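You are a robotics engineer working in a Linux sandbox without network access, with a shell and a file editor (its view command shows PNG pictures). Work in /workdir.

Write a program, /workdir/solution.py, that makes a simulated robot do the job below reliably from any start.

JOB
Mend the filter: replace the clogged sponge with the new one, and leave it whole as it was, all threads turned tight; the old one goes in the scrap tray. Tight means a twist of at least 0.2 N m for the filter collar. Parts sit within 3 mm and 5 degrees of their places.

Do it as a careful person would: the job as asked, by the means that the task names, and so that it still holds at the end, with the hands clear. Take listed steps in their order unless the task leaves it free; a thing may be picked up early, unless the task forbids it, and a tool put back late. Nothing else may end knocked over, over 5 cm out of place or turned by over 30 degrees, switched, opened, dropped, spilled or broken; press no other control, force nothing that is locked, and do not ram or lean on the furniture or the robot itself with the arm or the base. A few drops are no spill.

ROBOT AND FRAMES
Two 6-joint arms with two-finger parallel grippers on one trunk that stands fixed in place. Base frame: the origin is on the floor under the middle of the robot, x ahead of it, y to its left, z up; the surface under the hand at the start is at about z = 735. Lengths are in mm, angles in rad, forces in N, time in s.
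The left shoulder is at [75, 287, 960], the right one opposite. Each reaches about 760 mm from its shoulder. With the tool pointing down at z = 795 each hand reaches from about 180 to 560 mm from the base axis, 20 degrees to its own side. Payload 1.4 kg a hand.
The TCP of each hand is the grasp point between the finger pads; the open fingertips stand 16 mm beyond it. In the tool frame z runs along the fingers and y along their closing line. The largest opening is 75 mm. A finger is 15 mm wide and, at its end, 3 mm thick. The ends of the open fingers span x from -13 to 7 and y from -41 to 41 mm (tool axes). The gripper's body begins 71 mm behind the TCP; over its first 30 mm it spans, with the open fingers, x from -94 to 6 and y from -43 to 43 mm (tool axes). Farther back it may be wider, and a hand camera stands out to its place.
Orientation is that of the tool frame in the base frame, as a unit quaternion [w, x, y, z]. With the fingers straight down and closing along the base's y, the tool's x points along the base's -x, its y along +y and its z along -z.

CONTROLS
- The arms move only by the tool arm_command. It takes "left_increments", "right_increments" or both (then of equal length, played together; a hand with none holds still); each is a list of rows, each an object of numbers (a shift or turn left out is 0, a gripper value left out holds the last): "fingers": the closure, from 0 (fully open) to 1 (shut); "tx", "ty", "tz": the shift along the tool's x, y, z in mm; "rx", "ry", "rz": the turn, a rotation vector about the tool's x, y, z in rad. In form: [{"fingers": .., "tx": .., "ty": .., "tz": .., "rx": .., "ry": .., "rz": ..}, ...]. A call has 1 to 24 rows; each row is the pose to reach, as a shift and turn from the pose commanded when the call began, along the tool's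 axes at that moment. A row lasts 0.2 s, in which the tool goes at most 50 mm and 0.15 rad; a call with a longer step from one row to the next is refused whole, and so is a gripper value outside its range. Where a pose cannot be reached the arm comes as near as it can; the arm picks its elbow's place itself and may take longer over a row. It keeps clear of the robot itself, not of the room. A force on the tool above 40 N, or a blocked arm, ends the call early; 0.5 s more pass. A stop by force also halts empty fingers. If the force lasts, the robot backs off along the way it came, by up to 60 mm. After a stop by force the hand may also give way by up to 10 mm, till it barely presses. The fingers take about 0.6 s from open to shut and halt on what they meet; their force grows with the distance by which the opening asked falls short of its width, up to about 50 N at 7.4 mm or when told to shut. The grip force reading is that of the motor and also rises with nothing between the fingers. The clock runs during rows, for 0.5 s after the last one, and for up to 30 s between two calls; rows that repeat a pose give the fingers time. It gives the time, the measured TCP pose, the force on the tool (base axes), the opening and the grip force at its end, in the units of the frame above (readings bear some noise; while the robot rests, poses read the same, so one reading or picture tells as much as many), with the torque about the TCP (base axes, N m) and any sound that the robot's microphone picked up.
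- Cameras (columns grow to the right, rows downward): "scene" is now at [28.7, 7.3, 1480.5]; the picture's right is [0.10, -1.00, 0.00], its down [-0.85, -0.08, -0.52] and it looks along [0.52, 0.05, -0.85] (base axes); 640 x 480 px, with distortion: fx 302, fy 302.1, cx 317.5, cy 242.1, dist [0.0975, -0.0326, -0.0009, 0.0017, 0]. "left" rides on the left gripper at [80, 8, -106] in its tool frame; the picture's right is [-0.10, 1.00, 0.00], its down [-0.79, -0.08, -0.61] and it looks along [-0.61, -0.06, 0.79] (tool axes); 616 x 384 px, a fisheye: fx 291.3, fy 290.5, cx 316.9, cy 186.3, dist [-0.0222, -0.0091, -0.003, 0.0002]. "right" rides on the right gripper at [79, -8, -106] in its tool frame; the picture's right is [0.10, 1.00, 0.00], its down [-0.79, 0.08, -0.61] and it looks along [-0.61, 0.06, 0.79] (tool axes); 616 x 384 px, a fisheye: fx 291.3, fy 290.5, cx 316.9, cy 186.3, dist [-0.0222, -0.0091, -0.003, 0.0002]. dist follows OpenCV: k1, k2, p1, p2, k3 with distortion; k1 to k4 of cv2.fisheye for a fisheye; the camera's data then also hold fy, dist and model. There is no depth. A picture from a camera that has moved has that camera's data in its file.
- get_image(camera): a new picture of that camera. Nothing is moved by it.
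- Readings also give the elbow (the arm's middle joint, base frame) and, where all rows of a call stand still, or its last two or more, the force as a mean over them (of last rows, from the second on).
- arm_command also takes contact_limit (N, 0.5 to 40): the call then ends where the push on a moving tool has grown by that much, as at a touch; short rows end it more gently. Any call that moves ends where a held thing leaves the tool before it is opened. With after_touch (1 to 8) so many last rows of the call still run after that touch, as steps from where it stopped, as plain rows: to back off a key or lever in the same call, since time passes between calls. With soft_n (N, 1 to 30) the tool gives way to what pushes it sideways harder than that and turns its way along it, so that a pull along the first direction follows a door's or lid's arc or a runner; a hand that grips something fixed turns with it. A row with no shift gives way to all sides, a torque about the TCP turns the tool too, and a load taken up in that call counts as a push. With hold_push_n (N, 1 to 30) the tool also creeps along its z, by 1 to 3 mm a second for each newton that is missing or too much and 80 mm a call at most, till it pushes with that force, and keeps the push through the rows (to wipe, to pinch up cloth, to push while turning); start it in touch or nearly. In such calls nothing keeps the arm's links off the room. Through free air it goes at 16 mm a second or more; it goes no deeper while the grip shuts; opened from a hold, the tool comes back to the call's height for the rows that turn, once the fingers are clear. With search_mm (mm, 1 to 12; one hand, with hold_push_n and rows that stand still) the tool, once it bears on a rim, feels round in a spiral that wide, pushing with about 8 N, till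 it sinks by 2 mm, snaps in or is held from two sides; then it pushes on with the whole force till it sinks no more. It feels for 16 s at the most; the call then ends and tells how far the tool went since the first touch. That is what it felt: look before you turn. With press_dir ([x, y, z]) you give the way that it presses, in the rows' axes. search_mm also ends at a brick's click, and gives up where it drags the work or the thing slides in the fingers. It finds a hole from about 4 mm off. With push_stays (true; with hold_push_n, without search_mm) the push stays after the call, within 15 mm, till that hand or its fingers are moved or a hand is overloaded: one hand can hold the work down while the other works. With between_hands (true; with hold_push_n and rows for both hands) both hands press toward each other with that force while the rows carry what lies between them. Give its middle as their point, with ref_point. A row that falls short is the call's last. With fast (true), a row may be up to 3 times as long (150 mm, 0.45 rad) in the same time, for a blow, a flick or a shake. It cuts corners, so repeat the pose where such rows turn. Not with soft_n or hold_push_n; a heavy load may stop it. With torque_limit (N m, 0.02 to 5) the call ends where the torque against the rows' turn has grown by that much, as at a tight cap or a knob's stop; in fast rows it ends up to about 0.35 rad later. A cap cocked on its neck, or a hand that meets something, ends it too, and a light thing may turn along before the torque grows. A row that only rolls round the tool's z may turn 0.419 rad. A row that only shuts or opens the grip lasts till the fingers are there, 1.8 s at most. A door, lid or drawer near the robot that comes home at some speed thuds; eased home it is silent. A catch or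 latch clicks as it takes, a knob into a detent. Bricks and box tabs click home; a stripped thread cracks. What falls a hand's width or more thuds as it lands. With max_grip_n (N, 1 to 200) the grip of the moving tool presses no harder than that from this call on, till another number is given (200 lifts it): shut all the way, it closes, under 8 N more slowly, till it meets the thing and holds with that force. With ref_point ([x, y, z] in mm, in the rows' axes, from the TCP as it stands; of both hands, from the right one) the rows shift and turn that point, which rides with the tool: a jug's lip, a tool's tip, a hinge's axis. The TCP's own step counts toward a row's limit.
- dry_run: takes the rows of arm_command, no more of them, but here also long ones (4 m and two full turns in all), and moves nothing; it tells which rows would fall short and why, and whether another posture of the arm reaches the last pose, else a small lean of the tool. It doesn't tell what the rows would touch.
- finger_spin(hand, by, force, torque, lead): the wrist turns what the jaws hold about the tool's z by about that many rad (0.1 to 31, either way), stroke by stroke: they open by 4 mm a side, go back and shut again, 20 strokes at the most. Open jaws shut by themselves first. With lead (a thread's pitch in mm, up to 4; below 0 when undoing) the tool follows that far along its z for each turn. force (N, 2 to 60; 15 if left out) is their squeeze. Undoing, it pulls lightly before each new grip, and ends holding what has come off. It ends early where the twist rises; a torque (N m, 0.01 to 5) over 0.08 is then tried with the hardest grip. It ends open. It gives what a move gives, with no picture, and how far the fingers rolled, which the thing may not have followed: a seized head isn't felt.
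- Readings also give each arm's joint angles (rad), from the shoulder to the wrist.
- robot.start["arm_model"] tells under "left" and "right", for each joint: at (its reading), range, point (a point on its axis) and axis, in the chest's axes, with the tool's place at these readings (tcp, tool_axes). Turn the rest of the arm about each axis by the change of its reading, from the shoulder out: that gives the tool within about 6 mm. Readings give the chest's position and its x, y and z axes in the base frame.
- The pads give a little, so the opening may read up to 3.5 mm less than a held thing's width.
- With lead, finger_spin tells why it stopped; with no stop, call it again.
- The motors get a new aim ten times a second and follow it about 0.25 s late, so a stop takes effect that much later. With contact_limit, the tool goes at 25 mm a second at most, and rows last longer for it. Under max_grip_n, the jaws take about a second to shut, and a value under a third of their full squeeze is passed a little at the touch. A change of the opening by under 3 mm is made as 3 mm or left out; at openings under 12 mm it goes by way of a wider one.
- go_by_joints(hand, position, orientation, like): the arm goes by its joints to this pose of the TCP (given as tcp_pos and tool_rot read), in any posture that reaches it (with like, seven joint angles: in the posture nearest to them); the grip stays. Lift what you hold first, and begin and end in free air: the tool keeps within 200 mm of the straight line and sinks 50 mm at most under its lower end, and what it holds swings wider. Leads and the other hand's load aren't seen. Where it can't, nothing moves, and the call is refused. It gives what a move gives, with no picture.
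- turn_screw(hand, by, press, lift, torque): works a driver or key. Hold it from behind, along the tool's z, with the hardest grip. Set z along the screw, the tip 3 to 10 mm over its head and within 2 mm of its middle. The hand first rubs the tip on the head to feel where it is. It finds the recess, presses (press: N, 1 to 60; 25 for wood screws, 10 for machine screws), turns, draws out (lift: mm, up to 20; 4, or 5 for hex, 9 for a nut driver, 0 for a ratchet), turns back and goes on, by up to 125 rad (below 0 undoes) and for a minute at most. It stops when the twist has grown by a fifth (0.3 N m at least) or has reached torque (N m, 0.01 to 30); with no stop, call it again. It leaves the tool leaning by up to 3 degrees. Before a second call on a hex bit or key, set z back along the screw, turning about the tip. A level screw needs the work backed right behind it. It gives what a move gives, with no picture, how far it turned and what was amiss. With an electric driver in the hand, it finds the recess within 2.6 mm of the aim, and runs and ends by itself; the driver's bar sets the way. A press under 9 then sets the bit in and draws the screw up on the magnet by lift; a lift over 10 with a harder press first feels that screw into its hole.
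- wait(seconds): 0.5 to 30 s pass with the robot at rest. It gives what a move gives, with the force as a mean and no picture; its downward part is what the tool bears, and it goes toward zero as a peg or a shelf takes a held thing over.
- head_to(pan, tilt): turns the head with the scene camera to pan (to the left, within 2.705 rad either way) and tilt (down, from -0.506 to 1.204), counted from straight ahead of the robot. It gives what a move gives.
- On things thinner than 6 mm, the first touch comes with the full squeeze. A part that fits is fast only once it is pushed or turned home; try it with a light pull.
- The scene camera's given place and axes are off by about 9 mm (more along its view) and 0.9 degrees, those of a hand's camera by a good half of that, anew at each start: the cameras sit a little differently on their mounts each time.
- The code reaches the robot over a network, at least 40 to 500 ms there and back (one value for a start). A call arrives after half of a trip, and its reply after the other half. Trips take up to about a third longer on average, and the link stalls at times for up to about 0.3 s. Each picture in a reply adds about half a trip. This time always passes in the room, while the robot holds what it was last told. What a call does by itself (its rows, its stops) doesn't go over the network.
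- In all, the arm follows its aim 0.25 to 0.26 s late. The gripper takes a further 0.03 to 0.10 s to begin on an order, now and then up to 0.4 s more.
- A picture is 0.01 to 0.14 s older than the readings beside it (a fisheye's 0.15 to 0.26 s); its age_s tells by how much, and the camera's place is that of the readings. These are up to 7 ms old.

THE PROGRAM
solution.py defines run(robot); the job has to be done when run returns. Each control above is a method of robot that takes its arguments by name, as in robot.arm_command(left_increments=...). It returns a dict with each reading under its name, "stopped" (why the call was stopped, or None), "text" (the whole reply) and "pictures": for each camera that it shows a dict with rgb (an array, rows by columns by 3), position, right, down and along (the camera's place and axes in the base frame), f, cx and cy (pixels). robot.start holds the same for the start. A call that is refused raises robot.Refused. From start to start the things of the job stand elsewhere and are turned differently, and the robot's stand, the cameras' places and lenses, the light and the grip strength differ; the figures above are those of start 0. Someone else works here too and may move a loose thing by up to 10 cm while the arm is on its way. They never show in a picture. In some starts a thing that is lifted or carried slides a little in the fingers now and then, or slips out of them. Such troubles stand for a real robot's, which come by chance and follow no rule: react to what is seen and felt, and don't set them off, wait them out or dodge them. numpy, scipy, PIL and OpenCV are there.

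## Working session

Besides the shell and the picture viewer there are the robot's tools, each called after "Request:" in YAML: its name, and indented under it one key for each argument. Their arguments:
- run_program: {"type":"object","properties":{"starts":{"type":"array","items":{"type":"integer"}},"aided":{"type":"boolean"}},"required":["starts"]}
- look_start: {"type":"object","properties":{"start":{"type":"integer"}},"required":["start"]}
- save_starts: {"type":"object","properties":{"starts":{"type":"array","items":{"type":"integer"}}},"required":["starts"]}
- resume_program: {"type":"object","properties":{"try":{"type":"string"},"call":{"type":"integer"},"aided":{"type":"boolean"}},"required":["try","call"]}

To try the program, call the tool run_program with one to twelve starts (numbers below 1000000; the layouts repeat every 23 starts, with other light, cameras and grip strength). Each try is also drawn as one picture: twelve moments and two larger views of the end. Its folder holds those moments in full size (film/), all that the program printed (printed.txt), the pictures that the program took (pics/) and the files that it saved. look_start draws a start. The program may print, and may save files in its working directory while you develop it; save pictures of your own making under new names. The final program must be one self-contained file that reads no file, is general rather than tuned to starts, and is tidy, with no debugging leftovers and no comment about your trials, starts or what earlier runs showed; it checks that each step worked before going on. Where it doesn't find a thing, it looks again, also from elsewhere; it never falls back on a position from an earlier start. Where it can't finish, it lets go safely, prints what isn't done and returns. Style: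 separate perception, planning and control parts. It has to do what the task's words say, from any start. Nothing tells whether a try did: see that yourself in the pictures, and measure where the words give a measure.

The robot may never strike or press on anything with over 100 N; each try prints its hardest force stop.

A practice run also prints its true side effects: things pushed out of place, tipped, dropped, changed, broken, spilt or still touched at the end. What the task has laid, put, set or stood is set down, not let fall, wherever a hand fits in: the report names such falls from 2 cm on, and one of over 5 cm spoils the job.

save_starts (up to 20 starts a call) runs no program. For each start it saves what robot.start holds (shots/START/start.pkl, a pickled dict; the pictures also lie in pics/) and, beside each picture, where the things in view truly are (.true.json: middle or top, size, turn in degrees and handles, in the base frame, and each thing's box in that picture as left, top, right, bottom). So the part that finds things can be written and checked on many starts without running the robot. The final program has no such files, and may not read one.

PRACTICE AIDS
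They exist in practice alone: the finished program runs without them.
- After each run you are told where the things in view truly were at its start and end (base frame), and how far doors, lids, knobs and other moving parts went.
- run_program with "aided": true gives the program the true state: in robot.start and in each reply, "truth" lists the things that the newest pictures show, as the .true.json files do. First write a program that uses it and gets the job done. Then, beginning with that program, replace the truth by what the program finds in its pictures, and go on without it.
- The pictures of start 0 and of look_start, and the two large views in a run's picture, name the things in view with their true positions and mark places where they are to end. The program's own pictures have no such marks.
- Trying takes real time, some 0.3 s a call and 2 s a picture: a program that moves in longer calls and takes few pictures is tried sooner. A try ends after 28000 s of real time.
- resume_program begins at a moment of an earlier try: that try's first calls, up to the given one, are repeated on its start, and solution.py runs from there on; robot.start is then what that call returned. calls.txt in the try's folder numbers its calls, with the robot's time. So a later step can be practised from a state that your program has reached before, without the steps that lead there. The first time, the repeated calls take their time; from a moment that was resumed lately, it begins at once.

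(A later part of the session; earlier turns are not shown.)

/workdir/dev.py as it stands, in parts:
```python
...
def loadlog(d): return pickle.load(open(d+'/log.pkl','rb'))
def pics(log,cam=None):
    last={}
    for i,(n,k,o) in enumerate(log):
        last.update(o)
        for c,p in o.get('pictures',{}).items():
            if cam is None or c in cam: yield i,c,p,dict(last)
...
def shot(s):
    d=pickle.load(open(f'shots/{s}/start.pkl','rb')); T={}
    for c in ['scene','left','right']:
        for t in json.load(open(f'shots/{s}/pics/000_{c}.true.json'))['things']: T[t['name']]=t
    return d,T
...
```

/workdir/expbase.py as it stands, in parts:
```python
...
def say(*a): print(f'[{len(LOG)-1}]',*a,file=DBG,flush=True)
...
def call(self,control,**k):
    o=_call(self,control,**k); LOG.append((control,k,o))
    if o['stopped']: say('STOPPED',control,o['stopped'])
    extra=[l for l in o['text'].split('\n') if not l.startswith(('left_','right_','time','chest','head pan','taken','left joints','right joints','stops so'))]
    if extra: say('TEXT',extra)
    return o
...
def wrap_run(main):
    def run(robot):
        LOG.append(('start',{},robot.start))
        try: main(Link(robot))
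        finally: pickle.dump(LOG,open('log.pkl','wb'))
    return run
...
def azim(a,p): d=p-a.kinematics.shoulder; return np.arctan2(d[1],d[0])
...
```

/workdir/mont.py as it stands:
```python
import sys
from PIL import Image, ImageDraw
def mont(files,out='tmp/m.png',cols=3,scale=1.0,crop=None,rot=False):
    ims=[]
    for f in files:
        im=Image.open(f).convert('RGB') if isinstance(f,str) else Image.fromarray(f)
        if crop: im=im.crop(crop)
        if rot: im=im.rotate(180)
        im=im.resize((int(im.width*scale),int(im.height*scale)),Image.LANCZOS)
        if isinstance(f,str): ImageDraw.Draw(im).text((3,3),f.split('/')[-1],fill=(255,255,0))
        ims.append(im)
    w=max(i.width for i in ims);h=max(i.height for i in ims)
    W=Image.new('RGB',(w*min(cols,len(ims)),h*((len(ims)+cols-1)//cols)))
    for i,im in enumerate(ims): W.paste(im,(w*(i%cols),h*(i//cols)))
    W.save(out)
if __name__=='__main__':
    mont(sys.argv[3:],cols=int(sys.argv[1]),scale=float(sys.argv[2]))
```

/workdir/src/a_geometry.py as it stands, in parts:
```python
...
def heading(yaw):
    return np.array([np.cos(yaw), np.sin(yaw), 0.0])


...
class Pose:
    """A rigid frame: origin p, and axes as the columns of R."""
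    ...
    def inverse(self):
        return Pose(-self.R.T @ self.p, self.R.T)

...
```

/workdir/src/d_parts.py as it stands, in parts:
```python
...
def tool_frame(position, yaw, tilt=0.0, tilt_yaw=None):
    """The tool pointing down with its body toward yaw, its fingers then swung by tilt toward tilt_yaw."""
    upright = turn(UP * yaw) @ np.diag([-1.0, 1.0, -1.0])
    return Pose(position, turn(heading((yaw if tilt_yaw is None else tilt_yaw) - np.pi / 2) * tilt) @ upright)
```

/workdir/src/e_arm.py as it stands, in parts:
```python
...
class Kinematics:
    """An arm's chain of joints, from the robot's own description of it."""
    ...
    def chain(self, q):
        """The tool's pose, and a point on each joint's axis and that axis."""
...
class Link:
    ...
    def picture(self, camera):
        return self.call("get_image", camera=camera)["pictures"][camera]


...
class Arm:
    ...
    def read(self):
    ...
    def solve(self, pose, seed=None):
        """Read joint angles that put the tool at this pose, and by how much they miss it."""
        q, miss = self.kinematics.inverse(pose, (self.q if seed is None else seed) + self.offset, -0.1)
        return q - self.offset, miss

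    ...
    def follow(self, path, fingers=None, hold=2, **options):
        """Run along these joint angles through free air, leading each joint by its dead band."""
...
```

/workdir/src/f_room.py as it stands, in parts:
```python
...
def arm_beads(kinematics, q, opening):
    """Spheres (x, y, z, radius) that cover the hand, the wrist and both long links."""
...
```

```bash
cd /workdir && ./py -c "
from dev import *
from PIL import Image
im=Image.open('runs/005_start0/pics/095_scene.png'); print(im.size)
a=im.crop((230,60,430,260)).resize((1000,1000),Image.LANCZOS); a.save('tmp/m.png')
"; ls runs/004_start0/pics | head -80; ls shots/*/pics | head -0; ./py -c "
from dev import *
for s in range(23):
    d,T=shot(s)
    def c(n): return np.array(T[n]['centre']).round() if n in T else None
    print(s,'F',c('filter foot'),'N',c('new sponge'),'tray',c('scrap tray'),'board',c('filter work board'),T.get('filter work board',{}).get('yaw'),'leaf',c('filter leaflet'),T.get('filter leaflet',{}).get('yaw'), np.round(d['left_tcp_pos']),np.round(d['right_tcp_pos']), np.round(d['head pan, tilt'],2))
"
```

```text
(640, 480)
000_left.json
000_left.png
000_right.json
000_right.png
000_scene.json
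000_scene.png
003_left.json
003_left.png
004_scene.json
004_scene.png
007_right.json
007_right.png
009_right.json
009_right.png
014_left.json
014_left.png
017_left.json
017_left.png
019_left.json
019_left.png
022_left.json
022_left.png
024_left.json
024_left.png
026_left.json
026_left.png
029_left.json
029_left.png
031_left.json
031_left.png
033_left.json
033_left.png
034_scene.json
034_scene.png
0 F [433.  51. 805.] N [ 517. -157.  769.] tray [553. 227. 755.] board [601.  47. 739.] -90.0 leaf None None [ 251.  107. 1021.] [ 266.  -53. 1020.] [0.1  1.02]
1 F [496.  22. 805.] N [ 406. -121.  769.] tray [473. 212. 755.] board [526.  33. 739.] -89.0 leaf None None [ 251.  106. 1021.] [ 266.  -69. 1021.] [0.04 1.  ]
2 F [335. -82. 805.] N [ 443. -258.  769.] tray [470. 136. 755.] board [514. -45. 739.] -92.0 leaf [673. -51. 877.] -92.0 [ 307.  303. 1021.] [ 296. -165. 1024.] [0.02 1.1 ]
3 F [ 346. -112.  805.] N [ 510. -202.  769.] tray [468. 185. 755.] board [514.   4. 739.] -91.0 leaf [673.   0. 877.] -91.0 [ 270.   65. 1020.] [ 275. -189. 1020.] [0.04 1.07]
4 F [ 437. -121.  805.] N [ 378. -276.  769.] tray [443.  80. 755.] board [504. -97. 739.] -86.0 leaf [662. -87. 877.] -86.0 [ 307.  298. 1016.] [ 293. -264. 1020.] [-0.45  0.94]
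5 F [ 237. -197.  805.] N None tray [ 453. -172.  755.] board [ 361. -335.  739.] -135.0 leaf [ 474. -447.  877.] -135.0 [399. 298. 884.] [ 398. -301.  883.] [-0.57  1.19]
6 F [244. 166. 805.] N [481. 189. 769.] tray [210. 369. 755.] board [374. 279. 739.] -44.0 leaf [485. 393. 877.] -44.0 [ 312.  328. 1019.] [ 400. -303.  884.] [0.37 1.14]
7 F [375.  20. 805.] N [ 450. -153.  769.] tray [457. 215. 755.] board [508.  35. 739.] -90.0 leaf [667.  36. 877.] -90.0 [ 305.  146. 1020.] [ 258. -101. 1019.] [0.15 1.08]
8 F [418.  88. 805.] N [300.  64. 769.] tray [397. 299. 755.] board [455. 121. 739.] -88.0 leaf [613. 128. 877.] -88.0 [ 277.  186. 1020.] [ 399. -297.  883.] [0.36 1.06]
9 F [421.  16. 805.] N [ 462. -159.  769.] tray [409. 152. 755.] board [462. -28. 739.] -89.0 leaf [621. -25. 877.] -89.0 [ 298.  145. 1022.] [ 253. -107. 1019.] [-0.03  1.04]
10 F [ 393. -117.  805.] N [ 567. -303.  769.] tray [497.  79. 755.] board [ 550. -100.  739.] -89.0 leaf None None [ 309.  302. 1016.] [ 286. -274. 1020.] [-0.13  1.03]
11 F [462.  46. 805.] N [ 414. -244.  769.] tray None board [590. -88. 739.] -134.0 leaf None None [ 260.   97. 1020.] [ 257. -102. 1020.] [-0.06  0.98]
12 F [382. -12. 805.] N [ 538. -122.  769.] tray [500. 149. 755.] board [550. -31. 739.] -90.0 leaf None None [ 260.   86. 1021.] [ 250. -112. 1020.] [0.03 1.06]
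13 F [422. -53. 805.] N [ 476. -288.  769.] tray [511.  90. 755.] board [554. -92. 739.] -92.0 leaf None None [ 265.   56. 1021.] [ 290. -167. 1020.] [-0.18  1.04]
14 F [ 432. -100.  805.] N [ 380. -304.  769.] tray [417.  67. 755.] board [ 469. -112.  739.] -89.0 leaf [ 627. -111.  877.] -89.0 [ 268.   71. 1021.] [ 298. -261. 1020.] [-0.29  1.04]
15 F [352.  97. 805.] N [417. -84. 769.] tray [467. 254. 755.] board [518.  74. 739.] -90.0 leaf None None [ 293.  265. 1019.] [ 399. -302.  884.] [0.23 1.07]
16 F [401. -38. 805.] N [ 384. -220.  769.] tray [465. 153. 755.] board [507. -29. 739.] -93.0 leaf [665. -37. 877.] -93.0 [ 254.   94. 1021.] [ 302. -138. 1021.] [0.05 1.07]
17 F [332. -52. 805.] N [ 456. -115.  769.] tray [468.  96. 755.] board [517. -84. 739.] -90.0 leaf [676. -85. 877.] -90.0 [ 262.   68. 1021.] [ 280. -182. 1020.] [0.   1.11]
18 F [472.  70. 805.] N [608. -26. 769.] tray [558. 224. 755.] board None None leaf None None [ 283.  176. 1020.] [ 264.  -61. 1021.] [0.08 0.98]
19 F [445.  -1. 805.] N [ 507. -145.  769.] tray [446. 182. 755.] board [506.   6. 739.] -87.0 leaf [664.  15. 877.] -87.0 [ 254.   99. 1022.] [ 303. -151. 1025.] [-0.06  1.02]
20 F [406.  11. 805.] N [ 516. -111.  769.] tray [504. 223. 755.] board [553.  42. 739.] -90.0 leaf None None [ 286.  171. 1020.] [ 258. -100. 1019.] [0.12 1.06]
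21 F [343. -90. 805.] N [ 490. -159.  769.] tray [445. 199. 755.] board [501.  21. 739.] -88.0 leaf [660.  27. 877.] -88.0 [ 260.   94. 1020.] [ 298. -147. 1021.] [-0.08  1.08]
22 F [404. -49. 805.] N [ 439. -266.  769.] tray [497. 130. 755.] board [542. -52. 739.] -91.0 leaf None None [ 256.   84. 1021.] [ 280. -184. 1018.] [-0.15  1.06]
```

View /workdir/tmp/m.png

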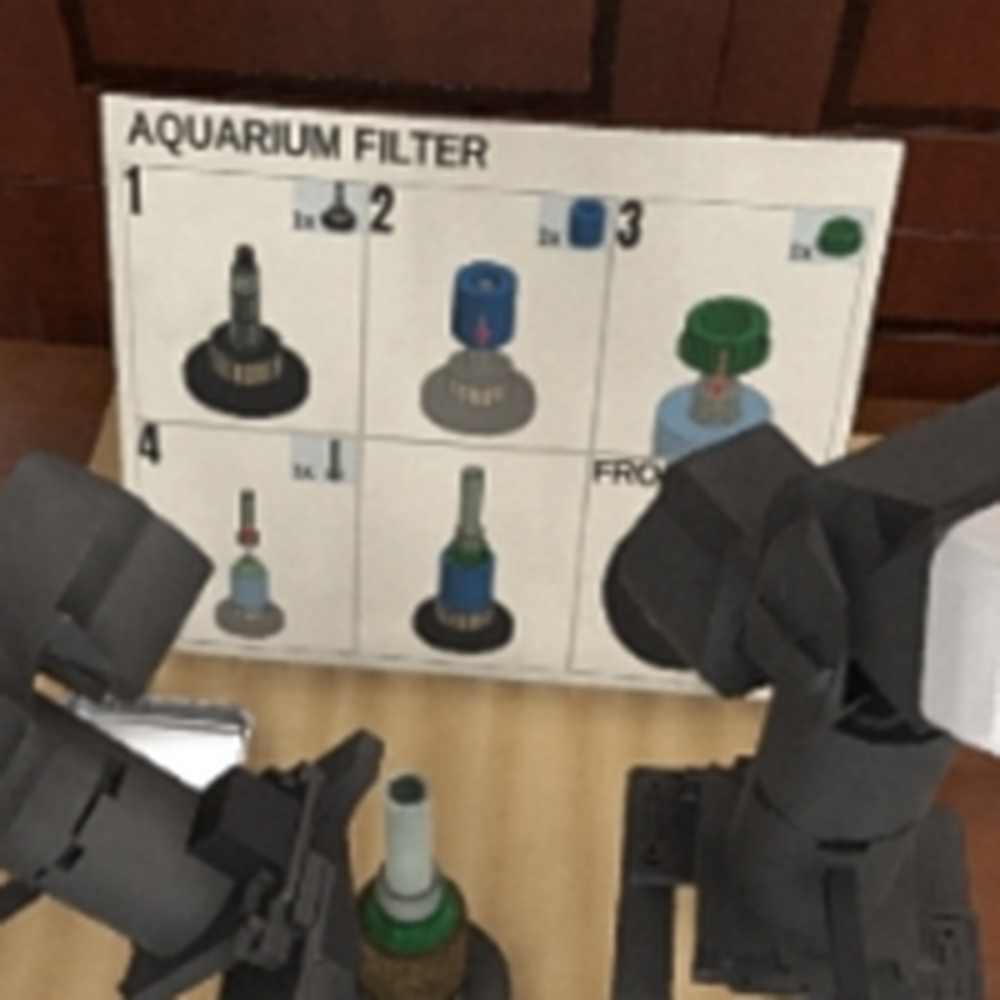

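```bash
cd /workdir && ./py -c "
from dev import *
st,T=shot(0); chest=Pose(st['chest position'], np.array(st['chest axes']).T)
for h in ('left','right'):
    K=Kinematics(st['arm_model'][h],chest); print(h,K.limits.T,K.shoulder,K.home); print(K.points,K.axes)
    s=1 if h=='left' else -1
    for q in ([-s*.5,0.0,1.6,1.2,1.57,0],[-s*.5,-0.2,1.8,1.2,1.57,0],[-s*.5,-0.3,1.9,1.3,1.57,0],[-s*.5,-0.3,1.8,1.4,1.57,0],[0,0,0,0,1.57,0]):
        t,P,X=K.chain(np.array(q)); b=arm_beads(K,np.array(q),75); print(q,t.p,t.axis,P[2],(b[:,2]-b[:,3])[:-14].min())
for s in (5,6,8,2,4):
    st,T=shot(s); print(s,st['left_joint angles'],st['right_joint angles'])
import time
t=time.time()
for i in range(200): K.chain(K.home)
print((time.time()-t)/200); t=time.time()
for i in range(200): arm_beads(K,K.home,10)
print((time.time()-t)/200); t=time.time()
for i in range(200): K.inverse(tool_frame((400,-100,850),0.5,0.3),K.home)
print((time.time()-t)/200)
print(st.keys())
"
```

```text
left [[-2.58 -1.54  0.03 -1.54  0.03 -2.06]
 [ 3.02  2.06  3.05  1.54  3.11  2.06]] [ 60.  299.9 919. ] [0.69 0.12 1.53 1.47 1.57 0.67]
[[  60.   299.9  919. ]
 [  75.4  287.2  959.9]
 [  99.5  267.4 1222. ]
 [ 292.   109.2 1261.7]
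 [ 323.4   83.4 1188.3]
 [ 293.3  108.  1152.4]] [[ 0.    0.   -1.  ]
 [ 0.64  0.77  0.  ]
 [ 0.64  0.77  0.  ]
 [ 0.64  0.77  0.  ]
 [ 0.77 -0.63  0.02]
 [-0.01  0.01  1.  ]]
[-0.5, 0.0, 1.6, 1.2, 1.57, 0] [ 328.41  446.4  1035.57] [ 0.29  0.16 -0.94] [  77.51  309.44 1223.85] 1019.5683963119541
[-0.5, -0.2, 1.8, 1.2, 1.57, 0] [ 282.39  421.26 1030.31] [ 0.29  0.16 -0.94] [  31.49  284.3  1218.58] 1014.3035961013152
[-0.5, -0.3, 1.9, 1.3, 1.57, 0] [ 238.65  397.37 1021.08] [ 0.21  0.11 -0.97] [   9.06  272.05 1212.06] 1004.9178275022157
[-0.5, -0.3, 1.8, 1.4, 1.57, 0] [ 232.94  394.25 1045.44] [ 0.21  0.11 -0.97] [   9.06  272.05 1212.06] 1029.2828182708888
[0, 0, 0, 0, 1.57, 0] [  63.79  299.79 1709.25] [-0. -0.  1.] [  79.94  299.88 1223.85] 1501.2414370991999
right [[-2.58 -1.54  0.03 -1.54  0.03 -2.06]
 [ 3.02  2.06  3.05  1.54  3.11  2.06]] [  60.  -300.1  919. ] [0.78 0.31 1.3  1.51 1.56 0.76]
[[  60.  -300.1  919. ]
 [  74.2 -286.1  959.9]
 [ 131.7 -229.5 1211.3]
 [ 308.   -56.1 1260.9]
 [ 337.1  -27.5 1187.6]
 [ 309.2  -54.6 1151.6]] [[ 0.    0.    1.  ]
 [-0.7   0.71  0.  ]
 [-0.7   0.71  0.  ]
 [-0.7   0.71  0.  ]
 [-0.71 -0.7  -0.02]
 [ 0.01  0.02 -1.  ]]
[0.5, 0.0, 1.6, 1.2, 1.57, 0] [ 328.25 -153.47 1035.56] [ 0.29  0.16 -0.94] [  77.57 -290.45 1223.93] 1019.5491635563304
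[0.5, -0.2, 1.8, 1.2, 1.57, 0] [ 282.21 -178.62 1030.31] [ 0.29  0.16 -0.94] [  31.53 -315.6  1218.69] 1014.3072349249124
[0.5, -0.3, 1.9, 1.3, 1.57, 0] [ 238.46 -202.52 1021.1 ] [ 0.21  0.12 -0.97] [   9.09 -327.86 1212.17] 1004.9400445057129
[0.5, -0.3, 1.8, 1.4, 1.57, 0] [ 232.75 -205.64 1045.46] [ 0.21  0.12 -0.97] [   9.09 -327.86 1212.17] 1029.2955701228034
[0, 0, 0, 0, 1.57, 0] [  64.02 -300.02 1709.27] [0. 0. 1.] [  80.05 -300.05 1223.93] 1501.2698299495046
5 [0.009, 0.461, 0.0, 1.641, 1.026, 1.571, -0.016] [0.007, 0.463, 0.0, 1.641, 1.028, 1.587, -0.017]
6 [-0.103, 0.094, 0.0, 1.571, 1.464, 1.55, -0.129] [-0.009, 0.463, 0.0, 1.637, 1.023, 1.569, -0.016]
8 [0.398, 0.045, 0.0, 1.62, 1.463, 1.546, 0.394] [0.009, 0.463, 0.0, 1.637, 1.028, 1.566, -0.014]
2 [0.002, 0.075, 0.0, 1.581, 1.475, 1.588, -0.012] [0.454, 0.134, 0.0, 1.499, 1.477, 1.58, 0.449]
4 [0.003, 0.072, 0.0, 1.607, 1.454, 1.562, -0.017] [0.12, 0.028, 0.0, 1.637, 1.464, 1.555, 0.112]
7.295608520507812e-05
0.00015010833740234376
0.0010132312774658204
dict_keys(['stopped', 'text', 'time', 'left_tcp_pos', 'left_tool_rot', 'left_wrist_force', 'left_ft_torque', 'left_grip_width', 'left_grasp_force', 'left_joint angles', 'left_elbow', 'right_tcp_pos', 'right_tool_rot', 'right_wrist_force', 'right_ft_torque', 'right_grip_width', 'right_grasp_force', 'right_joint angles', 'right_elbow', 'chest position', 'chest axes', 'head pan, tilt', 'pictures', 'arm_model'])
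```

```bash
cd /workdir && cat > solution.py <<'EOF'
exec(open('/workdir/expbase.py').read())
REST=np.array([-0.55,-0.25,1.75,1.4,1.57,0])
def jm(a,q,fingers=None):
    n=int(np.abs(q-a.q).max()/0.1)+2
    a.follow(np.linspace(a.q,q,n)[1:],fingers)
def lookpose(a,p,h,d):
    az=azim(a,p); r=np.hypot(*(p-a.kinematics.shoulder)[:2]); d=max(d,r-470)
    return a.solve(tool_frame(np.r_[p[:2],744]-heading(az)*d+UP*h,az,0.25))[0]
def main(L):
    l=Arm(L,'left'); r=Arm(L,'right')
    for a in (l,r):
        jm(a,np.r_[a.q[0],REST[1:]]); jm(a,REST)
    T={t['name']:np.array(t['centre']) for t in L.call('get_image',camera='scene')['truth']}
    say(T)
    for a,names in ((l,('filter foot','scrap tray')),(r,('filter foot','new sponge'))):
        for n in names:
            if n in T:
                jm(a,lookpose(a,T[n],270,120)); L.picture(a.name)
        jm(a,REST)
run=wrap_run(main)
EOF
```

```text
(no output)
```

Request:
run_program:
  starts: [0,1,2,3,4,5,6,7,8,9,10,11]
  aided: true

```text
start 0: the program crashed; ended at 13 s after 5 calls; force stops 0; side effects: none; picture: runs/016_start0/film.png
truly, at the start (base frame, mm): filter foot middle [433.0, 51.0, 805.0], turned -52.0 degrees; new sponge middle [517.0, -157.0, 769.0], turned 90.0 degrees; filter collar middle [433.0, 51.0, 842.0], turned -52.0 degrees; lift tube middle [433.0, 51.0, 895.0], turned -52.0 degrees; clogged sponge middle [433.0, 51.0, 809.0], turned -52.0 degrees; airlift scrap top [553.0, 227.0, 748.0], turned -90.0 degrees; scrap tray middle [553.0, 227.0, 755.0], turned -90.0 degrees; filter work board middle [601.0, 47.0, 739.0], turned -90.0 degrees
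truly, at the end (base frame, mm): filter foot middle [433.0, 51.0, 805.0], turned -52.0 degrees; new sponge middle [517.0, -157.0, 769.0], turned 90.0 degrees; filter collar middle [433.0, 51.0, 842.0], turned -52.0 degrees; lift tube middle [433.0, 51.0, 895.0], turned -52.0 degrees; clogged sponge middle [433.0, 51.0, 809.0], turned -52.0 degrees; airlift scrap top [553.0, 227.0, 748.0], turned -90.0 degrees
Traceback (most recent call last):
  File "<string>", line 28, in run
  File "solution.py", line 13, in main
    T={t['name']:np.array(t['centre']) for t in L.call('get_image',camera='scene')['truth']}
                          ~^^^^^^^^^^
KeyError: 'centre'

start 1: the program crashed; ended at 13 s after 5 calls; force stops 0; side effects: none; picture: runs/016_start1/film.png
truly, at the start (base frame, mm): filter foot middle [496.0, 22.0, 805.0], turned -76.0 degrees; new sponge middle [406.0, -121.0, 769.0], turned 163.0 degrees; filter collar middle [496.0, 22.0, 842.0], turned -76.0 degrees; lift tube middle [496.0, 22.0, 895.0], turned -76.0 degrees; clogged sponge middle [496.0, 22.0, 809.0], turned -76.0 degrees; airlift scrap top [473.0, 212.0, 748.0], turned -89.0 degrees; scrap tray middle [473.0, 212.0, 755.0], turned -89.0 degrees; filter work board middle [526.0, 33.0, 739.0], turned -89.0 degrees
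truly, at the end (base frame, mm): filter foot middle [496.0, 22.0, 805.0], turned -76.0 degrees; new sponge middle [406.0, -121.0, 769.0], turned 163.0 degrees; filter collar middle [496.0, 22.0, 842.0], turned -76.0 degrees; lift tube middle [496.0, 22.0, 895.0], turned -76.0 degrees; clogged sponge middle [496.0, 22.0, 809.0], turned -76.0 degrees; airlift scrap top [473.0, 212.0, 748.0], turned -89.0 degrees; scrap tray middle [473.0, 212.0, 755.0], turned -89.0 degrees
Traceback (most recent call last):
  File "<string>", line 28, in run
  File "solution.py", line 13, in main
    T={t['name']:np.array(t['centre']) for t in L.call('get_image',camera='scene')['truth']}
                          ~^^^^^^^^^^
KeyError: 'centre'

start 2: the program crashed; ended at 10 s after 5 calls; force stops 0; side effects: none; picture: runs/016_start2/film.png
truly, at the start (base frame, mm): filter foot middle [335.0, -82.0, 805.0], turned -124.0 degrees; new sponge middle [443.0, -258.0, 769.0], turned 96.0 degrees; filter collar middle [335.0, -82.0, 842.0], turned -124.0 degrees; lift tube middle [335.0, -82.0, 895.0], turned -124.0 degrees; clogged sponge middle [335.0, -82.0, 809.0], turned -124.0 degrees; airlift scrap top [470.0, 136.0, 748.0], turned -92.0 degrees; scrap tray middle [470.0, 136.0, 755.0], turned -92.0 degrees; filter work board middle [514.0, -45.0, 739.0], turned -92.0 degrees; filter leaflet middle [673.0, -51.0, 877.0], turned -92.0 degrees
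truly, at the end (base frame, mm): filter foot middle [335.0, -82.0, 805.0], turned -124.0 degrees; new sponge middle [443.0, -258.0, 769.0], turned 96.0 degrees; filter collar middle [335.0, -82.0, 842.0], turned -124.0 degrees; lift tube middle [335.0, -82.0, 895.0], turned -124.0 degrees; clogged sponge middle [335.0, -82.0, 809.0], turned -124.0 degrees; airlift scrap top [470.0, 136.0, 748.0], turned -92.0 degrees
Traceback (most recent call last):
  File "<string>", line 28, in run
  File "solution.py", line 13, in main
    T={t['name']:np.array(t['centre']) for t in L.call('get_image',camera='scene')['truth']}
                          ~^^^^^^^^^^
KeyError: 'centre'

start 3: the program crashed; ended at 12 s after 5 calls; force stops 0; side effects: none; picture: runs/016_start3/film.png
truly, at the start (base frame, mm): filter foot middle [346.0, -112.0, 805.0], turned -91.0 degrees; new sponge middle [510.0, -202.0, 769.0], turned 115.0 degrees; filter collar middle [346.0, -112.0, 842.0], turned -91.0 degrees; lift tube middle [346.0, -112.0, 895.0], turned -91.0 degrees; clogged sponge middle [346.0, -112.0, 809.0], turned -91.0 degrees; airlift scrap top [468.0, 185.0, 748.0], turned -91.0 degrees; scrap tray middle [468.0, 185.0, 755.0], turned -91.0 degrees; filter work board middle [514.0, 4.0, 739.0], turned -91.0 degrees; filter leaflet middle [673.0, 0.0, 877.0], turned -91.0 degrees
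truly, at the end (base frame, mm): filter foot middle [346.0, -112.0, 805.0], turned -91.0 degrees; new sponge middle [510.0, -202.0, 769.0], turned 115.0 degrees; filter collar middle [346.0, -112.0, 842.0], turned -91.0 degrees; lift tube middle [346.0, -112.0, 895.0], turned -91.0 degrees; clogged sponge middle [346.0, -112.0, 809.0], turned -91.0 degrees; airlift scrap top [468.0, 185.0, 748.0], turned -91.0 degrees; scrap tray middle [468.0, 185.0, 755.0], turned -91.0 degrees
Traceback (most recent call last):
  File "<string>", line 28, in run
  File "solution.py", line 13, in main
    T={t['name']:np.array(t['centre']) for t in L.call('get_image',camera='scene')['truth']}
                          ~^^^^^^^^^^
KeyError: 'centre'

start 4: the program crashed; ended at 11 s after 5 calls; force stops 0; side effects: none; picture: runs/016_start4/film.png
truly, at the start (base frame, mm): filter foot middle [437.0, -121.0, 805.0], turned -87.0 degrees; new sponge middle [378.0, -276.0, 769.0], turned 40.0 degrees; filter collar middle [437.0, -121.0, 842.0], turned -87.0 degrees; lift tube middle [437.0, -121.0, 895.0], turned -87.0 degrees; clogged sponge middle [437.0, -121.0, 809.0], turned -87.0 degrees; airlift scrap top [443.0, 80.0, 748.0], turned -86.0 degrees; scrap tray middle [443.0, 80.0, 755.0], turned -86.0 degrees; filter work board middle [504.0, -97.0, 739.0], turned -86.0 degrees; filter leaflet middle [662.0, -87.0, 877.0], turned -86.0 degrees
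truly, at the end (base frame, mm): filter foot middle [437.0, -121.0, 805.0], turned -87.0 degrees; new sponge middle [378.0, -276.0, 769.0], turned 40.0 degrees; filter collar middle [437.0, -121.0, 842.0], turned -87.0 degrees; lift tube middle [437.0, -121.0, 895.0], turned -87.0 degrees; clogged sponge middle [437.0, -121.0, 809.0], turned -87.0 degrees; airlift scrap top [443.0, 80.0, 748.0], turned -86.0 degrees
Traceback (most recent call last):
  File "<string>", line 28, in run
  File "solution.py", line 13, in main
    T={t['name']:np.array(t['centre']) for t in L.call('get_image',camera='scene')['truth']}
                          ~^^^^^^^^^^
KeyError: 'centre'

start 5: the program crashed; ended at 12 s after 5 calls; force stops 0; side effects: none; picture: runs/016_start5/film.png
truly, at the start (base frame, mm): filter foot middle [237.0, -197.0, 805.0], turned -156.0 degrees; filter collar middle [237.0, -197.0, 842.0], turned -156.0 degrees; lift tube middle [237.0, -197.0, 895.0], turned -156.0 degrees; clogged sponge middle [237.0, -197.0, 809.0], turned -156.0 degrees; airlift scrap top [453.0, -172.0, 748.0], turned -135.0 degrees; filter work board middle [361.0, -335.0, 739.0], turned -135.0 degrees; filter leaflet middle [474.0, -447.0, 877.0], turned -135.0 degrees; scrap tray middle [453.0, -172.0, 755.0], turned -135.0 degrees
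truly, at the end (base frame, mm): filter foot middle [237.0, -197.0, 805.0], turned -156.0 degrees; new sponge middle [169.0, -448.0, 769.0], turned 60.0 degrees; filter collar middle [237.0, -197.0, 842.0], turned -156.0 degrees; lift tube middle [237.0, -197.0, 895.0], turned -156.0 degrees; clogged sponge middle [237.0, -197.0, 809.0], turned -156.0 degrees; airlift scrap top [453.0, -172.0, 748.0], turned -135.0 degrees; filter leaflet middle [474.0, -447.0, 877.0], turned -135.0 degrees; filter work board middle [361.0, -335.0, 739.0], turned -135.0 degrees; scrap tray middle [453.0, -172.0, 755.0], turned -135.0 degrees
Traceback (most recent call last):
  File "<string>", line 28, in run
  File "solution.py", line 13, in main
    T={t['name']:np.array(t['centre']) for t in L.call('get_image',camera='scene')['truth']}
                          ~^^^^^^^^^^
KeyError: 'centre'

start 6: the program crashed; ended at 10 s after 5 calls; force stops 0; side effects: none; picture: runs/016_start6/film.png
truly, at the start (base frame, mm): filter foot middle [244.0, 166.0, 805.0], turned -63.0 degrees; new sponge middle [481.0, 189.0, 769.0], turned 70.0 degrees; filter collar middle [244.0, 166.0, 842.0], turned -63.0 degrees; lift tube middle [244.0, 166.0, 895.0], turned -63.0 degrees; clogged sponge middle [244.0, 166.0, 809.0], turned -63.0 degrees; airlift scrap top [210.0, 369.0, 748.0], turned -44.0 degrees; filter leaflet middle [485.0, 393.0, 877.0], turned -44.0 degrees; filter work board middle [374.0, 279.0, 739.0], turned -44.0 degrees; scrap tray middle [210.0, 369.0, 755.0], turned -44.0 degrees
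truly, at the end (base frame, mm): filter foot middle [244.0, 166.0, 805.0], turned -63.0 degrees; new sponge middle [481.0, 189.0, 769.0], turned 70.0 degrees; filter collar middle [244.0, 166.0, 842.0], turned -63.0 degrees; lift tube middle [244.0, 166.0, 895.0], turned -63.0 degrees; clogged sponge middle [244.0, 166.0, 809.0], turned -63.0 degrees; airlift scrap top [210.0, 369.0, 748.0], turned -44.0 degrees; scrap tray middle [210.0, 369.0, 755.0], turned -44.0 degrees; filter leaflet middle [485.0, 393.0, 877.0], turned -44.0 degrees; filter work board middle [374.0, 279.0, 739.0], turned -44.0 degrees
Traceback (most recent call last):
  File "<string>", line 28, in run
  File "solution.py", line 13, in main
    T={t['name']:np.array(t['centre']) for t in L.call('get_image',camera='scene')['truth']}
                          ~^^^^^^^^^^
KeyError: 'centre'

start 7: the program crashed; ended at 13 s after 5 calls; force stops 0; side effects: none; picture: runs/016_start7/film.png
truly, at the start (base frame, mm): filter foot middle [375.0, 20.0, 805.0], turned -54.0 degrees; new sponge middle [450.0, -153.0, 769.0], turned 165.0 degrees; filter collar middle [375.0, 20.0, 842.0], turned -54.0 degrees; lift tube middle [375.0, 20.0, 895.0], turned -54.0 degrees; clogged sponge middle [375.0, 20.0, 809.0], turned -54.0 degrees; airlift scrap top [457.0, 215.0, 748.0], turned -90.0 degrees; scrap tray middle [457.0, 215.0, 755.0], turned -90.0 degrees; filter work board middle [508.0, 35.0, 739.0], turned -90.0 degrees; filter leaflet middle [667.0, 36.0, 877.0], turned -90.0 degrees
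truly, at the end (base frame, mm): filter foot middle [375.0, 20.0, 805.0], turned -54.0 degrees; new sponge middle [450.0, -153.0, 769.0], turned 165.0 degrees; filter collar middle [375.0, 20.0, 842.0], turned -54.0 degrees; lift tube middle [375.0, 20.0, 895.0], turned -54.0 degrees; clogged sponge middle [375.0, 20.0, 809.0], turned -54.0 degrees; airlift scrap top [457.0, 215.0, 748.0], turned -90.0 degrees; scrap tray middle [457.0, 215.0, 755.0], turned -90.0 degrees
Traceback (most recent call last):
  File "<string>", line 28, in run
  File "solution.py", line 13, in main
    T={t['name']:np.array(t['centre']) for t in L.call('get_image',camera='scene')['truth']}
                          ~^^^^^^^^^^
KeyError: 'centre'

start 8: the program crashed; ended at 11 s after 5 calls; force stops 0; side effects: none; picture: runs/016_start8/film.png
truly, at the start (base frame, mm): filter foot middle [418.0, 88.0, 805.0], turned -101.0 degrees; new sponge middle [300.0, 64.0, 769.0], turned 32.0 degrees; filter collar middle [418.0, 88.0, 842.0], turned -101.0 degrees; lift tube middle [418.0, 88.0, 895.0], turned -101.0 degrees; clogged sponge middle [418.0, 88.0, 809.0], turned -101.0 degrees; airlift scrap top [397.0, 299.0, 748.0], turned -88.0 degrees; scrap tray middle [397.0, 299.0, 755.0], turned -88.0 degrees; filter work board middle [455.0, 121.0, 739.0], turned -88.0 degrees; filter leaflet middle [613.0, 128.0, 877.0], turned -88.0 degrees
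truly, at the end (base frame, mm): filter foot middle [418.0, 88.0, 805.0], turned -101.0 degrees; new sponge middle [300.0, 64.0, 769.0], turned 32.0 degrees; filter collar middle [418.0, 88.0, 842.0], turned -101.0 degrees; lift tube middle [418.0, 88.0, 895.0], turned -101.0 degrees; clogged sponge middle [418.0, 88.0, 809.0], turned -101.0 degrees; airlift scrap top [397.0, 299.0, 748.0], turned -88.0 degrees; scrap tray middle [397.0, 299.0, 755.0], turned -88.0 degrees
Traceback (most recent call last):
  File "<string>", line 28, in run
  File "solution.py", line 13, in main
    T={t['name']:np.array(t['centre']) for t in L.call('get_image',camera='scene')['truth']}
                          ~^^^^^^^^^^
KeyError: 'centre'

start 9: the program crashed; ended at 13 s after 5 calls; force stops 0; side effects: none; picture: runs/016_start9/film.png
truly, at the start (base frame, mm): filter foot middle [421.0, 16.0, 805.0], turned -89.0 degrees; new sponge middle [462.0, -159.0, 769.0], turned -37.0 degrees; filter collar middle [421.0, 16.0, 842.0], turned -89.0 degrees; lift tube middle [421.0, 16.0, 895.0], turned -89.0 degrees; clogged sponge middle [421.0, 16.0, 809.0], turned -89.0 degrees; airlift scrap top [409.0, 152.0, 748.0], turned -89.0 degrees; scrap tray middle [409.0, 152.0, 755.0], turned -89.0 degrees; filter work board middle [462.0, -28.0, 739.0], turned -89.0 degrees; filter leaflet middle [621.0, -25.0, 877.0], turned -89.0 degrees
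truly, at the end (base frame, mm): filter foot middle [421.0, 16.0, 805.0], turned -89.0 degrees; new sponge middle [462.0, -159.0, 769.0], turned -37.0 degrees; filter collar middle [421.0, 16.0, 842.0], turned -89.0 degrees; lift tube middle [421.0, 16.0, 895.0], turned -89.0 degrees; clogged sponge middle [421.0, 16.0, 809.0], turned -89.0 degrees; airlift scrap top [409.0, 152.0, 748.0], turned -89.0 degrees; scrap tray middle [409.0, 152.0, 755.0], turned -89.0 degrees
Traceback (most recent call last):
  File "<string>", line 28, in run
  File "solution.py", line 13, in main
    T={t['name']:np.array(t['centre']) for t in L.call('get_image',camera='scene')['truth']}
                          ~^^^^^^^^^^
KeyError: 'centre'

start 10: the program crashed; ended at 10 s after 5 calls; force stops 0; side effects: none; picture: runs/016_start10/film.png
truly, at the start (base frame, mm): filter foot middle [393.0, -117.0, 805.0], turned -78.0 degrees; new sponge middle [567.0, -303.0, 769.0], turned -76.0 degrees; filter collar middle [393.0, -117.0, 842.0], turned -78.0 degrees; lift tube middle [393.0, -117.0, 895.0], turned -78.0 degrees; clogged sponge middle [393.0, -117.0, 809.0], turned -78.0 degrees; airlift scrap top [497.0, 79.0, 748.0], turned -89.0 degrees; scrap tray middle [497.0, 79.0, 755.0], turned -89.0 degrees; filter work board middle [550.0, -100.0, 739.0], turned -89.0 degrees
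truly, at the end (base frame, mm): filter foot middle [393.0, -117.0, 805.0], turned -78.0 degrees; new sponge middle [567.0, -303.0, 769.0], turned -76.0 degrees; filter collar middle [393.0, -117.0, 842.0], turned -78.0 degrees; lift tube middle [393.0, -117.0, 895.0], turned -78.0 degrees; clogged sponge middle [393.0, -117.0, 809.0], turned -78.0 degrees; airlift scrap top [497.0, 79.0, 748.0], turned -89.0 degrees
Traceback (most recent call last):
  File "<string>", line 28, in run
  File "solution.py", line 13, in main
    T={t['name']:np.array(t['centre']) for t in L.call('get_image',camera='scene')['truth']}
                          ~^^^^^^^^^^
KeyError: 'centre'

start 11: the program crashed; ended at 13 s after 5 calls; force stops 0; side effects: none; picture: runs/016_start11/film.png
truly, at the start (base frame, mm): filter foot middle [462.0, 46.0, 805.0], turned -170.0 degrees; new sponge middle [414.0, -244.0, 769.0], turned -84.0 degrees; filter collar middle [462.0, 46.0, 842.0], turned -170.0 degrees; lift tube middle [462.0, 46.0, 895.0], turned -170.0 degrees; clogged sponge middle [462.0, 46.0, 809.0], turned -170.0 degrees; airlift scrap top [680.0, 76.0, 748.0], turned -134.0 degrees; filter work board middle [590.0, -88.0, 739.0], turned -134.0 degrees
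truly, at the end (base frame, mm): filter foot middle [462.0, 46.0, 805.0], turned -170.0 degrees; new sponge middle [414.0, -244.0, 769.0], turned -84.0 degrees; filter collar middle [462.0, 46.0, 842.0], turned -170.0 degrees; lift tube middle [462.0, 46.0, 895.0], turned -170.0 degrees; clogged sponge middle [462.0, 46.0, 809.0], turned -170.0 degrees; airlift scrap top [680.0, 76.0, 748.0], turned -134.0 degrees
Traceback (most recent call last):
  File "<string>", line 28, in run
  File "solution.py", line 13, in main
    T={t['name']:np.array(t['centre']) for t in L.call('get_image',camera='scene')['truth']}
                          ~^^^^^^^^^^
KeyError: 'centre'
```

```bash
cd /workdir && sed -i "s/camera='scene')\['truth'\]}/camera='scene')['truth'] if 'centre' in t}/" solution.py && ./py -c "
from dev import *
mont([list(pics(loadlog(f'runs/016_start{s}'),['scene']))[-1][2]['rgb'] for s in range(12)],cols=3,scale=0.8)
"
```

```text
(no output)
```

View /workdir/tmp/m.png

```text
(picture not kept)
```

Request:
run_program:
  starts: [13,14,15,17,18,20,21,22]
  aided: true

```text
start 13: the program ran to its end; ended at 36 s after 13 calls; force stops 0; side effects: none; picture: runs/017_start13/film.png
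truly, at the start (base frame, mm): filter foot middle [422.0, -53.0, 805.0], turned -69.0 degrees; new sponge middle [476.0, -288.0, 769.0], turned -109.0 degrees; filter collar middle [422.0, -53.0, 842.0], turned -69.0 degrees; lift tube middle [422.0, -53.0, 895.0], turned -69.0 degrees; clogged sponge middle [422.0, -53.0, 809.0], turned -69.0 degrees; airlift scrap top [511.0, 90.0, 748.0], turned -92.0 degrees; scrap tray middle [511.0, 90.0, 755.0], turned -92.0 degrees; filter work board middle [554.0, -92.0, 739.0], turned -92.0 degrees
truly, at the end (base frame, mm): filter foot middle [422.0, -53.0, 805.0], turned -69.0 degrees; new sponge middle [476.0, -288.0, 769.0], turned -109.0 degrees; filter collar middle [422.0, -53.0, 842.0], turned -69.0 degrees; lift tube middle [422.0, -53.0, 895.0], turned -69.0 degrees; clogged sponge middle [422.0, -53.0, 809.0], turned -69.0 degrees; airlift scrap top [511.0, 90.0, 748.0], turned -92.0 degrees

start 14: the program ran to its end; ended at 30 s after 13 calls; force stops 0; side effects: none; picture: runs/017_start14/film.png
truly, at the start (base frame, mm): filter foot middle [432.0, -100.0, 805.0], turned -109.0 degrees; new sponge middle [380.0, -304.0, 769.0], turned -156.0 degrees; filter collar middle [432.0, -100.0, 842.0], turned -109.0 degrees; lift tube middle [432.0, -100.0, 895.0], turned -109.0 degrees; clogged sponge middle [432.0, -100.0, 809.0], turned -109.0 degrees; airlift scrap top [417.0, 67.0, 748.0], turned -89.0 degrees; scrap tray middle [417.0, 67.0, 755.0], turned -89.0 degrees; filter work board middle [469.0, -112.0, 739.0], turned -89.0 degrees; filter leaflet middle [627.0, -111.0, 877.0], turned -89.0 degrees
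truly, at the end (base frame, mm): filter foot middle [432.0, -100.0, 805.0], turned -109.0 degrees; new sponge middle [380.0, -304.0, 769.0], turned -156.0 degrees; filter collar middle [432.0, -100.0, 842.0], turned -109.0 degrees; lift tube middle [432.0, -100.0, 895.0], turned -109.0 degrees; clogged sponge middle [432.0, -100.0, 809.0], turned -109.0 degrees; airlift scrap top [417.0, 67.0, 748.0], turned -89.0 degrees

start 15: the program ran to its end; ended at 29 s after 15 calls; force stops 0; side effects: none; picture: runs/017_start15/film.png
truly, at the start (base frame, mm): filter foot middle [352.0, 97.0, 805.0], turned -128.0 degrees; new sponge middle [417.0, -84.0, 769.0], turned -15.0 degrees; filter collar middle [352.0, 97.0, 842.0], turned -128.0 degrees; lift tube middle [352.0, 97.0, 895.0], turned -128.0 degrees; clogged sponge middle [352.0, 97.0, 809.0], turned -128.0 degrees; airlift scrap top [467.0, 254.0, 748.0], turned -90.0 degrees; scrap tray middle [467.0, 254.0, 755.0], turned -90.0 degrees; filter work board middle [518.0, 74.0, 739.0], turned -90.0 degrees
truly, at the end (base frame, mm): filter foot middle [352.0, 97.0, 805.0], turned -128.0 degrees; new sponge middle [417.0, -84.0, 769.0], turned -15.0 degrees; filter collar middle [352.0, 97.0, 842.0], turned -128.0 degrees; lift tube middle [352.0, 97.0, 895.0], turned -128.0 degrees; clogged sponge middle [352.0, 97.0, 809.0], turned -128.0 degrees; airlift scrap top [467.0, 254.0, 748.0], turned -90.0 degrees; scrap tray middle [467.0, 254.0, 755.0], turned -90.0 degrees

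start 17: the program ran to its end; ended at 33 s after 13 calls; force stops 0; side effects: none; picture: runs/017_start17/film.png
truly, at the start (base frame, mm): filter foot middle [332.0, -52.0, 805.0], turned -110.0 degrees; new sponge middle [456.0, -115.0, 769.0], turned 110.0 degrees; filter collar middle [332.0, -52.0, 842.0], turned -110.0 degrees; lift tube middle [332.0, -52.0, 895.0], turned -110.0 degrees; clogged sponge middle [332.0, -52.0, 809.0], turned -110.0 degrees; airlift scrap top [468.0, 96.0, 748.0], turned -90.0 degrees; scrap tray middle [468.0, 96.0, 755.0], turned -90.0 degrees; filter work board middle [517.0, -84.0, 739.0], turned -90.0 degrees; filter leaflet middle [676.0, -85.0, 877.0], turned -90.0 degrees
truly, at the end (base frame, mm): filter foot middle [332.0, -52.0, 805.0], turned -110.0 degrees; new sponge middle [456.0, -115.0, 769.0], turned 110.0 degrees; filter collar middle [332.0, -52.0, 842.0], turned -110.0 degrees; lift tube middle [332.0, -52.0, 895.0], turned -110.0 degrees; clogged sponge middle [332.0, -52.0, 809.0], turned -110.0 degrees; airlift scrap top [468.0, 96.0, 748.0], turned -90.0 degrees

start 18: the program ran to its end; ended at 36 s after 13 calls; force stops 0; side effects: none; picture: runs/017_start18/film.png
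truly, at the start (base frame, mm): filter foot middle [472.0, 70.0, 805.0], turned -70.0 degrees; new sponge middle [608.0, -26.0, 769.0], turned 112.0 degrees; filter collar middle [472.0, 70.0, 842.0], turned -70.0 degrees; lift tube middle [472.0, 70.0, 895.0], turned -70.0 degrees; clogged sponge middle [472.0, 70.0, 809.0], turned -70.0 degrees; airlift scrap top [558.0, 224.0, 748.0], turned -89.0 degrees; scrap tray middle [558.0, 224.0, 755.0], turned -89.0 degrees
truly, at the end (base frame, mm): filter foot middle [472.0, 70.0, 805.0], turned -70.0 degrees; new sponge middle [608.0, -26.0, 769.0], turned 112.0 degrees; filter collar middle [472.0, 70.0, 842.0], turned -70.0 degrees; lift tube middle [472.0, 70.0, 895.0], turned -70.0 degrees; clogged sponge middle [472.0, 70.0, 809.0], turned -70.0 degrees; airlift scrap top [558.0, 224.0, 748.0], turned -89.0 degrees

start 20: the program ran to its end; ended at 32 s after 15 calls; force stops 0; side effects: none; picture: runs/017_start20/film.png
truly, at the start (base frame, mm): filter foot middle [406.0, 11.0, 805.0], turned -55.0 degrees; new sponge middle [516.0, -111.0, 769.0], turned -90.0 degrees; filter collar middle [406.0, 11.0, 842.0], turned -55.0 degrees; lift tube middle [406.0, 11.0, 895.0], turned -55.0 degrees; clogged sponge middle [406.0, 11.0, 809.0], turned -55.0 degrees; airlift scrap top [504.0, 223.0, 748.0], turned -90.0 degrees; scrap tray middle [504.0, 223.0, 755.0], turned -90.0 degrees; filter work board middle [553.0, 42.0, 739.0], turned -90.0 degrees
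truly, at the end (base frame, mm): filter foot middle [406.0, 11.0, 805.0], turned -55.0 degrees; new sponge middle [516.0, -111.0, 769.0], turned -90.0 degrees; filter collar middle [406.0, 11.0, 842.0], turned -55.0 degrees; lift tube middle [406.0, 11.0, 895.0], turned -55.0 degrees; clogged sponge middle [406.0, 11.0, 809.0], turned -55.0 degrees; airlift scrap top [504.0, 223.0, 748.0], turned -90.0 degrees

start 21: the program ran to its end; ended at 32 s after 15 calls; force stops 0; side effects: none; picture: runs/017_start21/film.png
truly, at the start (base frame, mm): filter foot middle [343.0, -90.0, 805.0], turned -84.0 degrees; new sponge middle [490.0, -159.0, 769.0], turned -71.0 degrees; filter collar middle [343.0, -90.0, 842.0], turned -84.0 degrees; lift tube middle [343.0, -90.0, 895.0], turned -84.0 degrees; clogged sponge middle [343.0, -90.0, 809.0], turned -84.0 degrees; airlift scrap top [445.0, 199.0, 748.0], turned -88.0 degrees; scrap tray middle [445.0, 199.0, 755.0], turned -88.0 degrees; filter work board middle [501.0, 21.0, 739.0], turned -88.0 degrees; filter leaflet middle [660.0, 27.0, 877.0], turned -88.0 degrees
truly, at the end (base frame, mm): filter foot middle [343.0, -90.0, 805.0], turned -84.0 degrees; new sponge middle [490.0, -159.0, 769.0], turned -71.0 degrees; filter collar middle [343.0, -90.0, 842.0], turned -84.0 degrees; lift tube middle [343.0, -90.0, 895.0], turned -84.0 degrees; clogged sponge middle [343.0, -90.0, 809.0], turned -84.0 degrees; airlift scrap top [445.0, 199.0, 748.0], turned -88.0 degrees; scrap tray middle [445.0, 199.0, 755.0], turned -88.0 degrees

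start 22: the program ran to its end; ended at 33 s after 13 calls; force stops 0; side effects: none; picture: runs/017_start22/film.png
truly, at the start (base frame, mm): filter foot middle [404.0, -49.0, 805.0], turned -67.0 degrees; new sponge middle [439.0, -266.0, 769.0], turned -24.0 degrees; filter collar middle [404.0, -49.0, 842.0], turned -67.0 degrees; lift tube middle [404.0, -49.0, 895.0], turned -67.0 degrees; clogged sponge middle [404.0, -49.0, 809.0], turned -67.0 degrees; airlift scrap top [497.0, 130.0, 748.0], turned -91.0 degrees; scrap tray middle [497.0, 130.0, 755.0], turned -91.0 degrees; filter work board middle [542.0, -52.0, 739.0], turned -91.0 degrees
truly, at the end (base frame, mm): filter foot middle [404.0, -49.0, 805.0], turned -67.0 degrees; new sponge middle [439.0, -266.0, 769.0], turned -24.0 degrees; filter collar middle [404.0, -49.0, 842.0], turned -67.0 degrees; lift tube middle [404.0, -49.0, 895.0], turned -67.0 degrees; clogged sponge middle [404.0, -49.0, 809.0], turned -67.0 degrees; airlift scrap top [497.0, 130.0, 748.0], turned -91.0 degrees
```

```bash
cd /workdir && ./py -c "
from dev import *
ims=[]
for s in (13,15,18,21):
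    ims+=[p['rgb'] for i,c,p,o in list(pics(loadlog(f'runs/017_start{s}'),['left','right']))[2:]]
mont(ims,cols=4,scale=0.65,rot=True)
"
```

```text
(no output)
```

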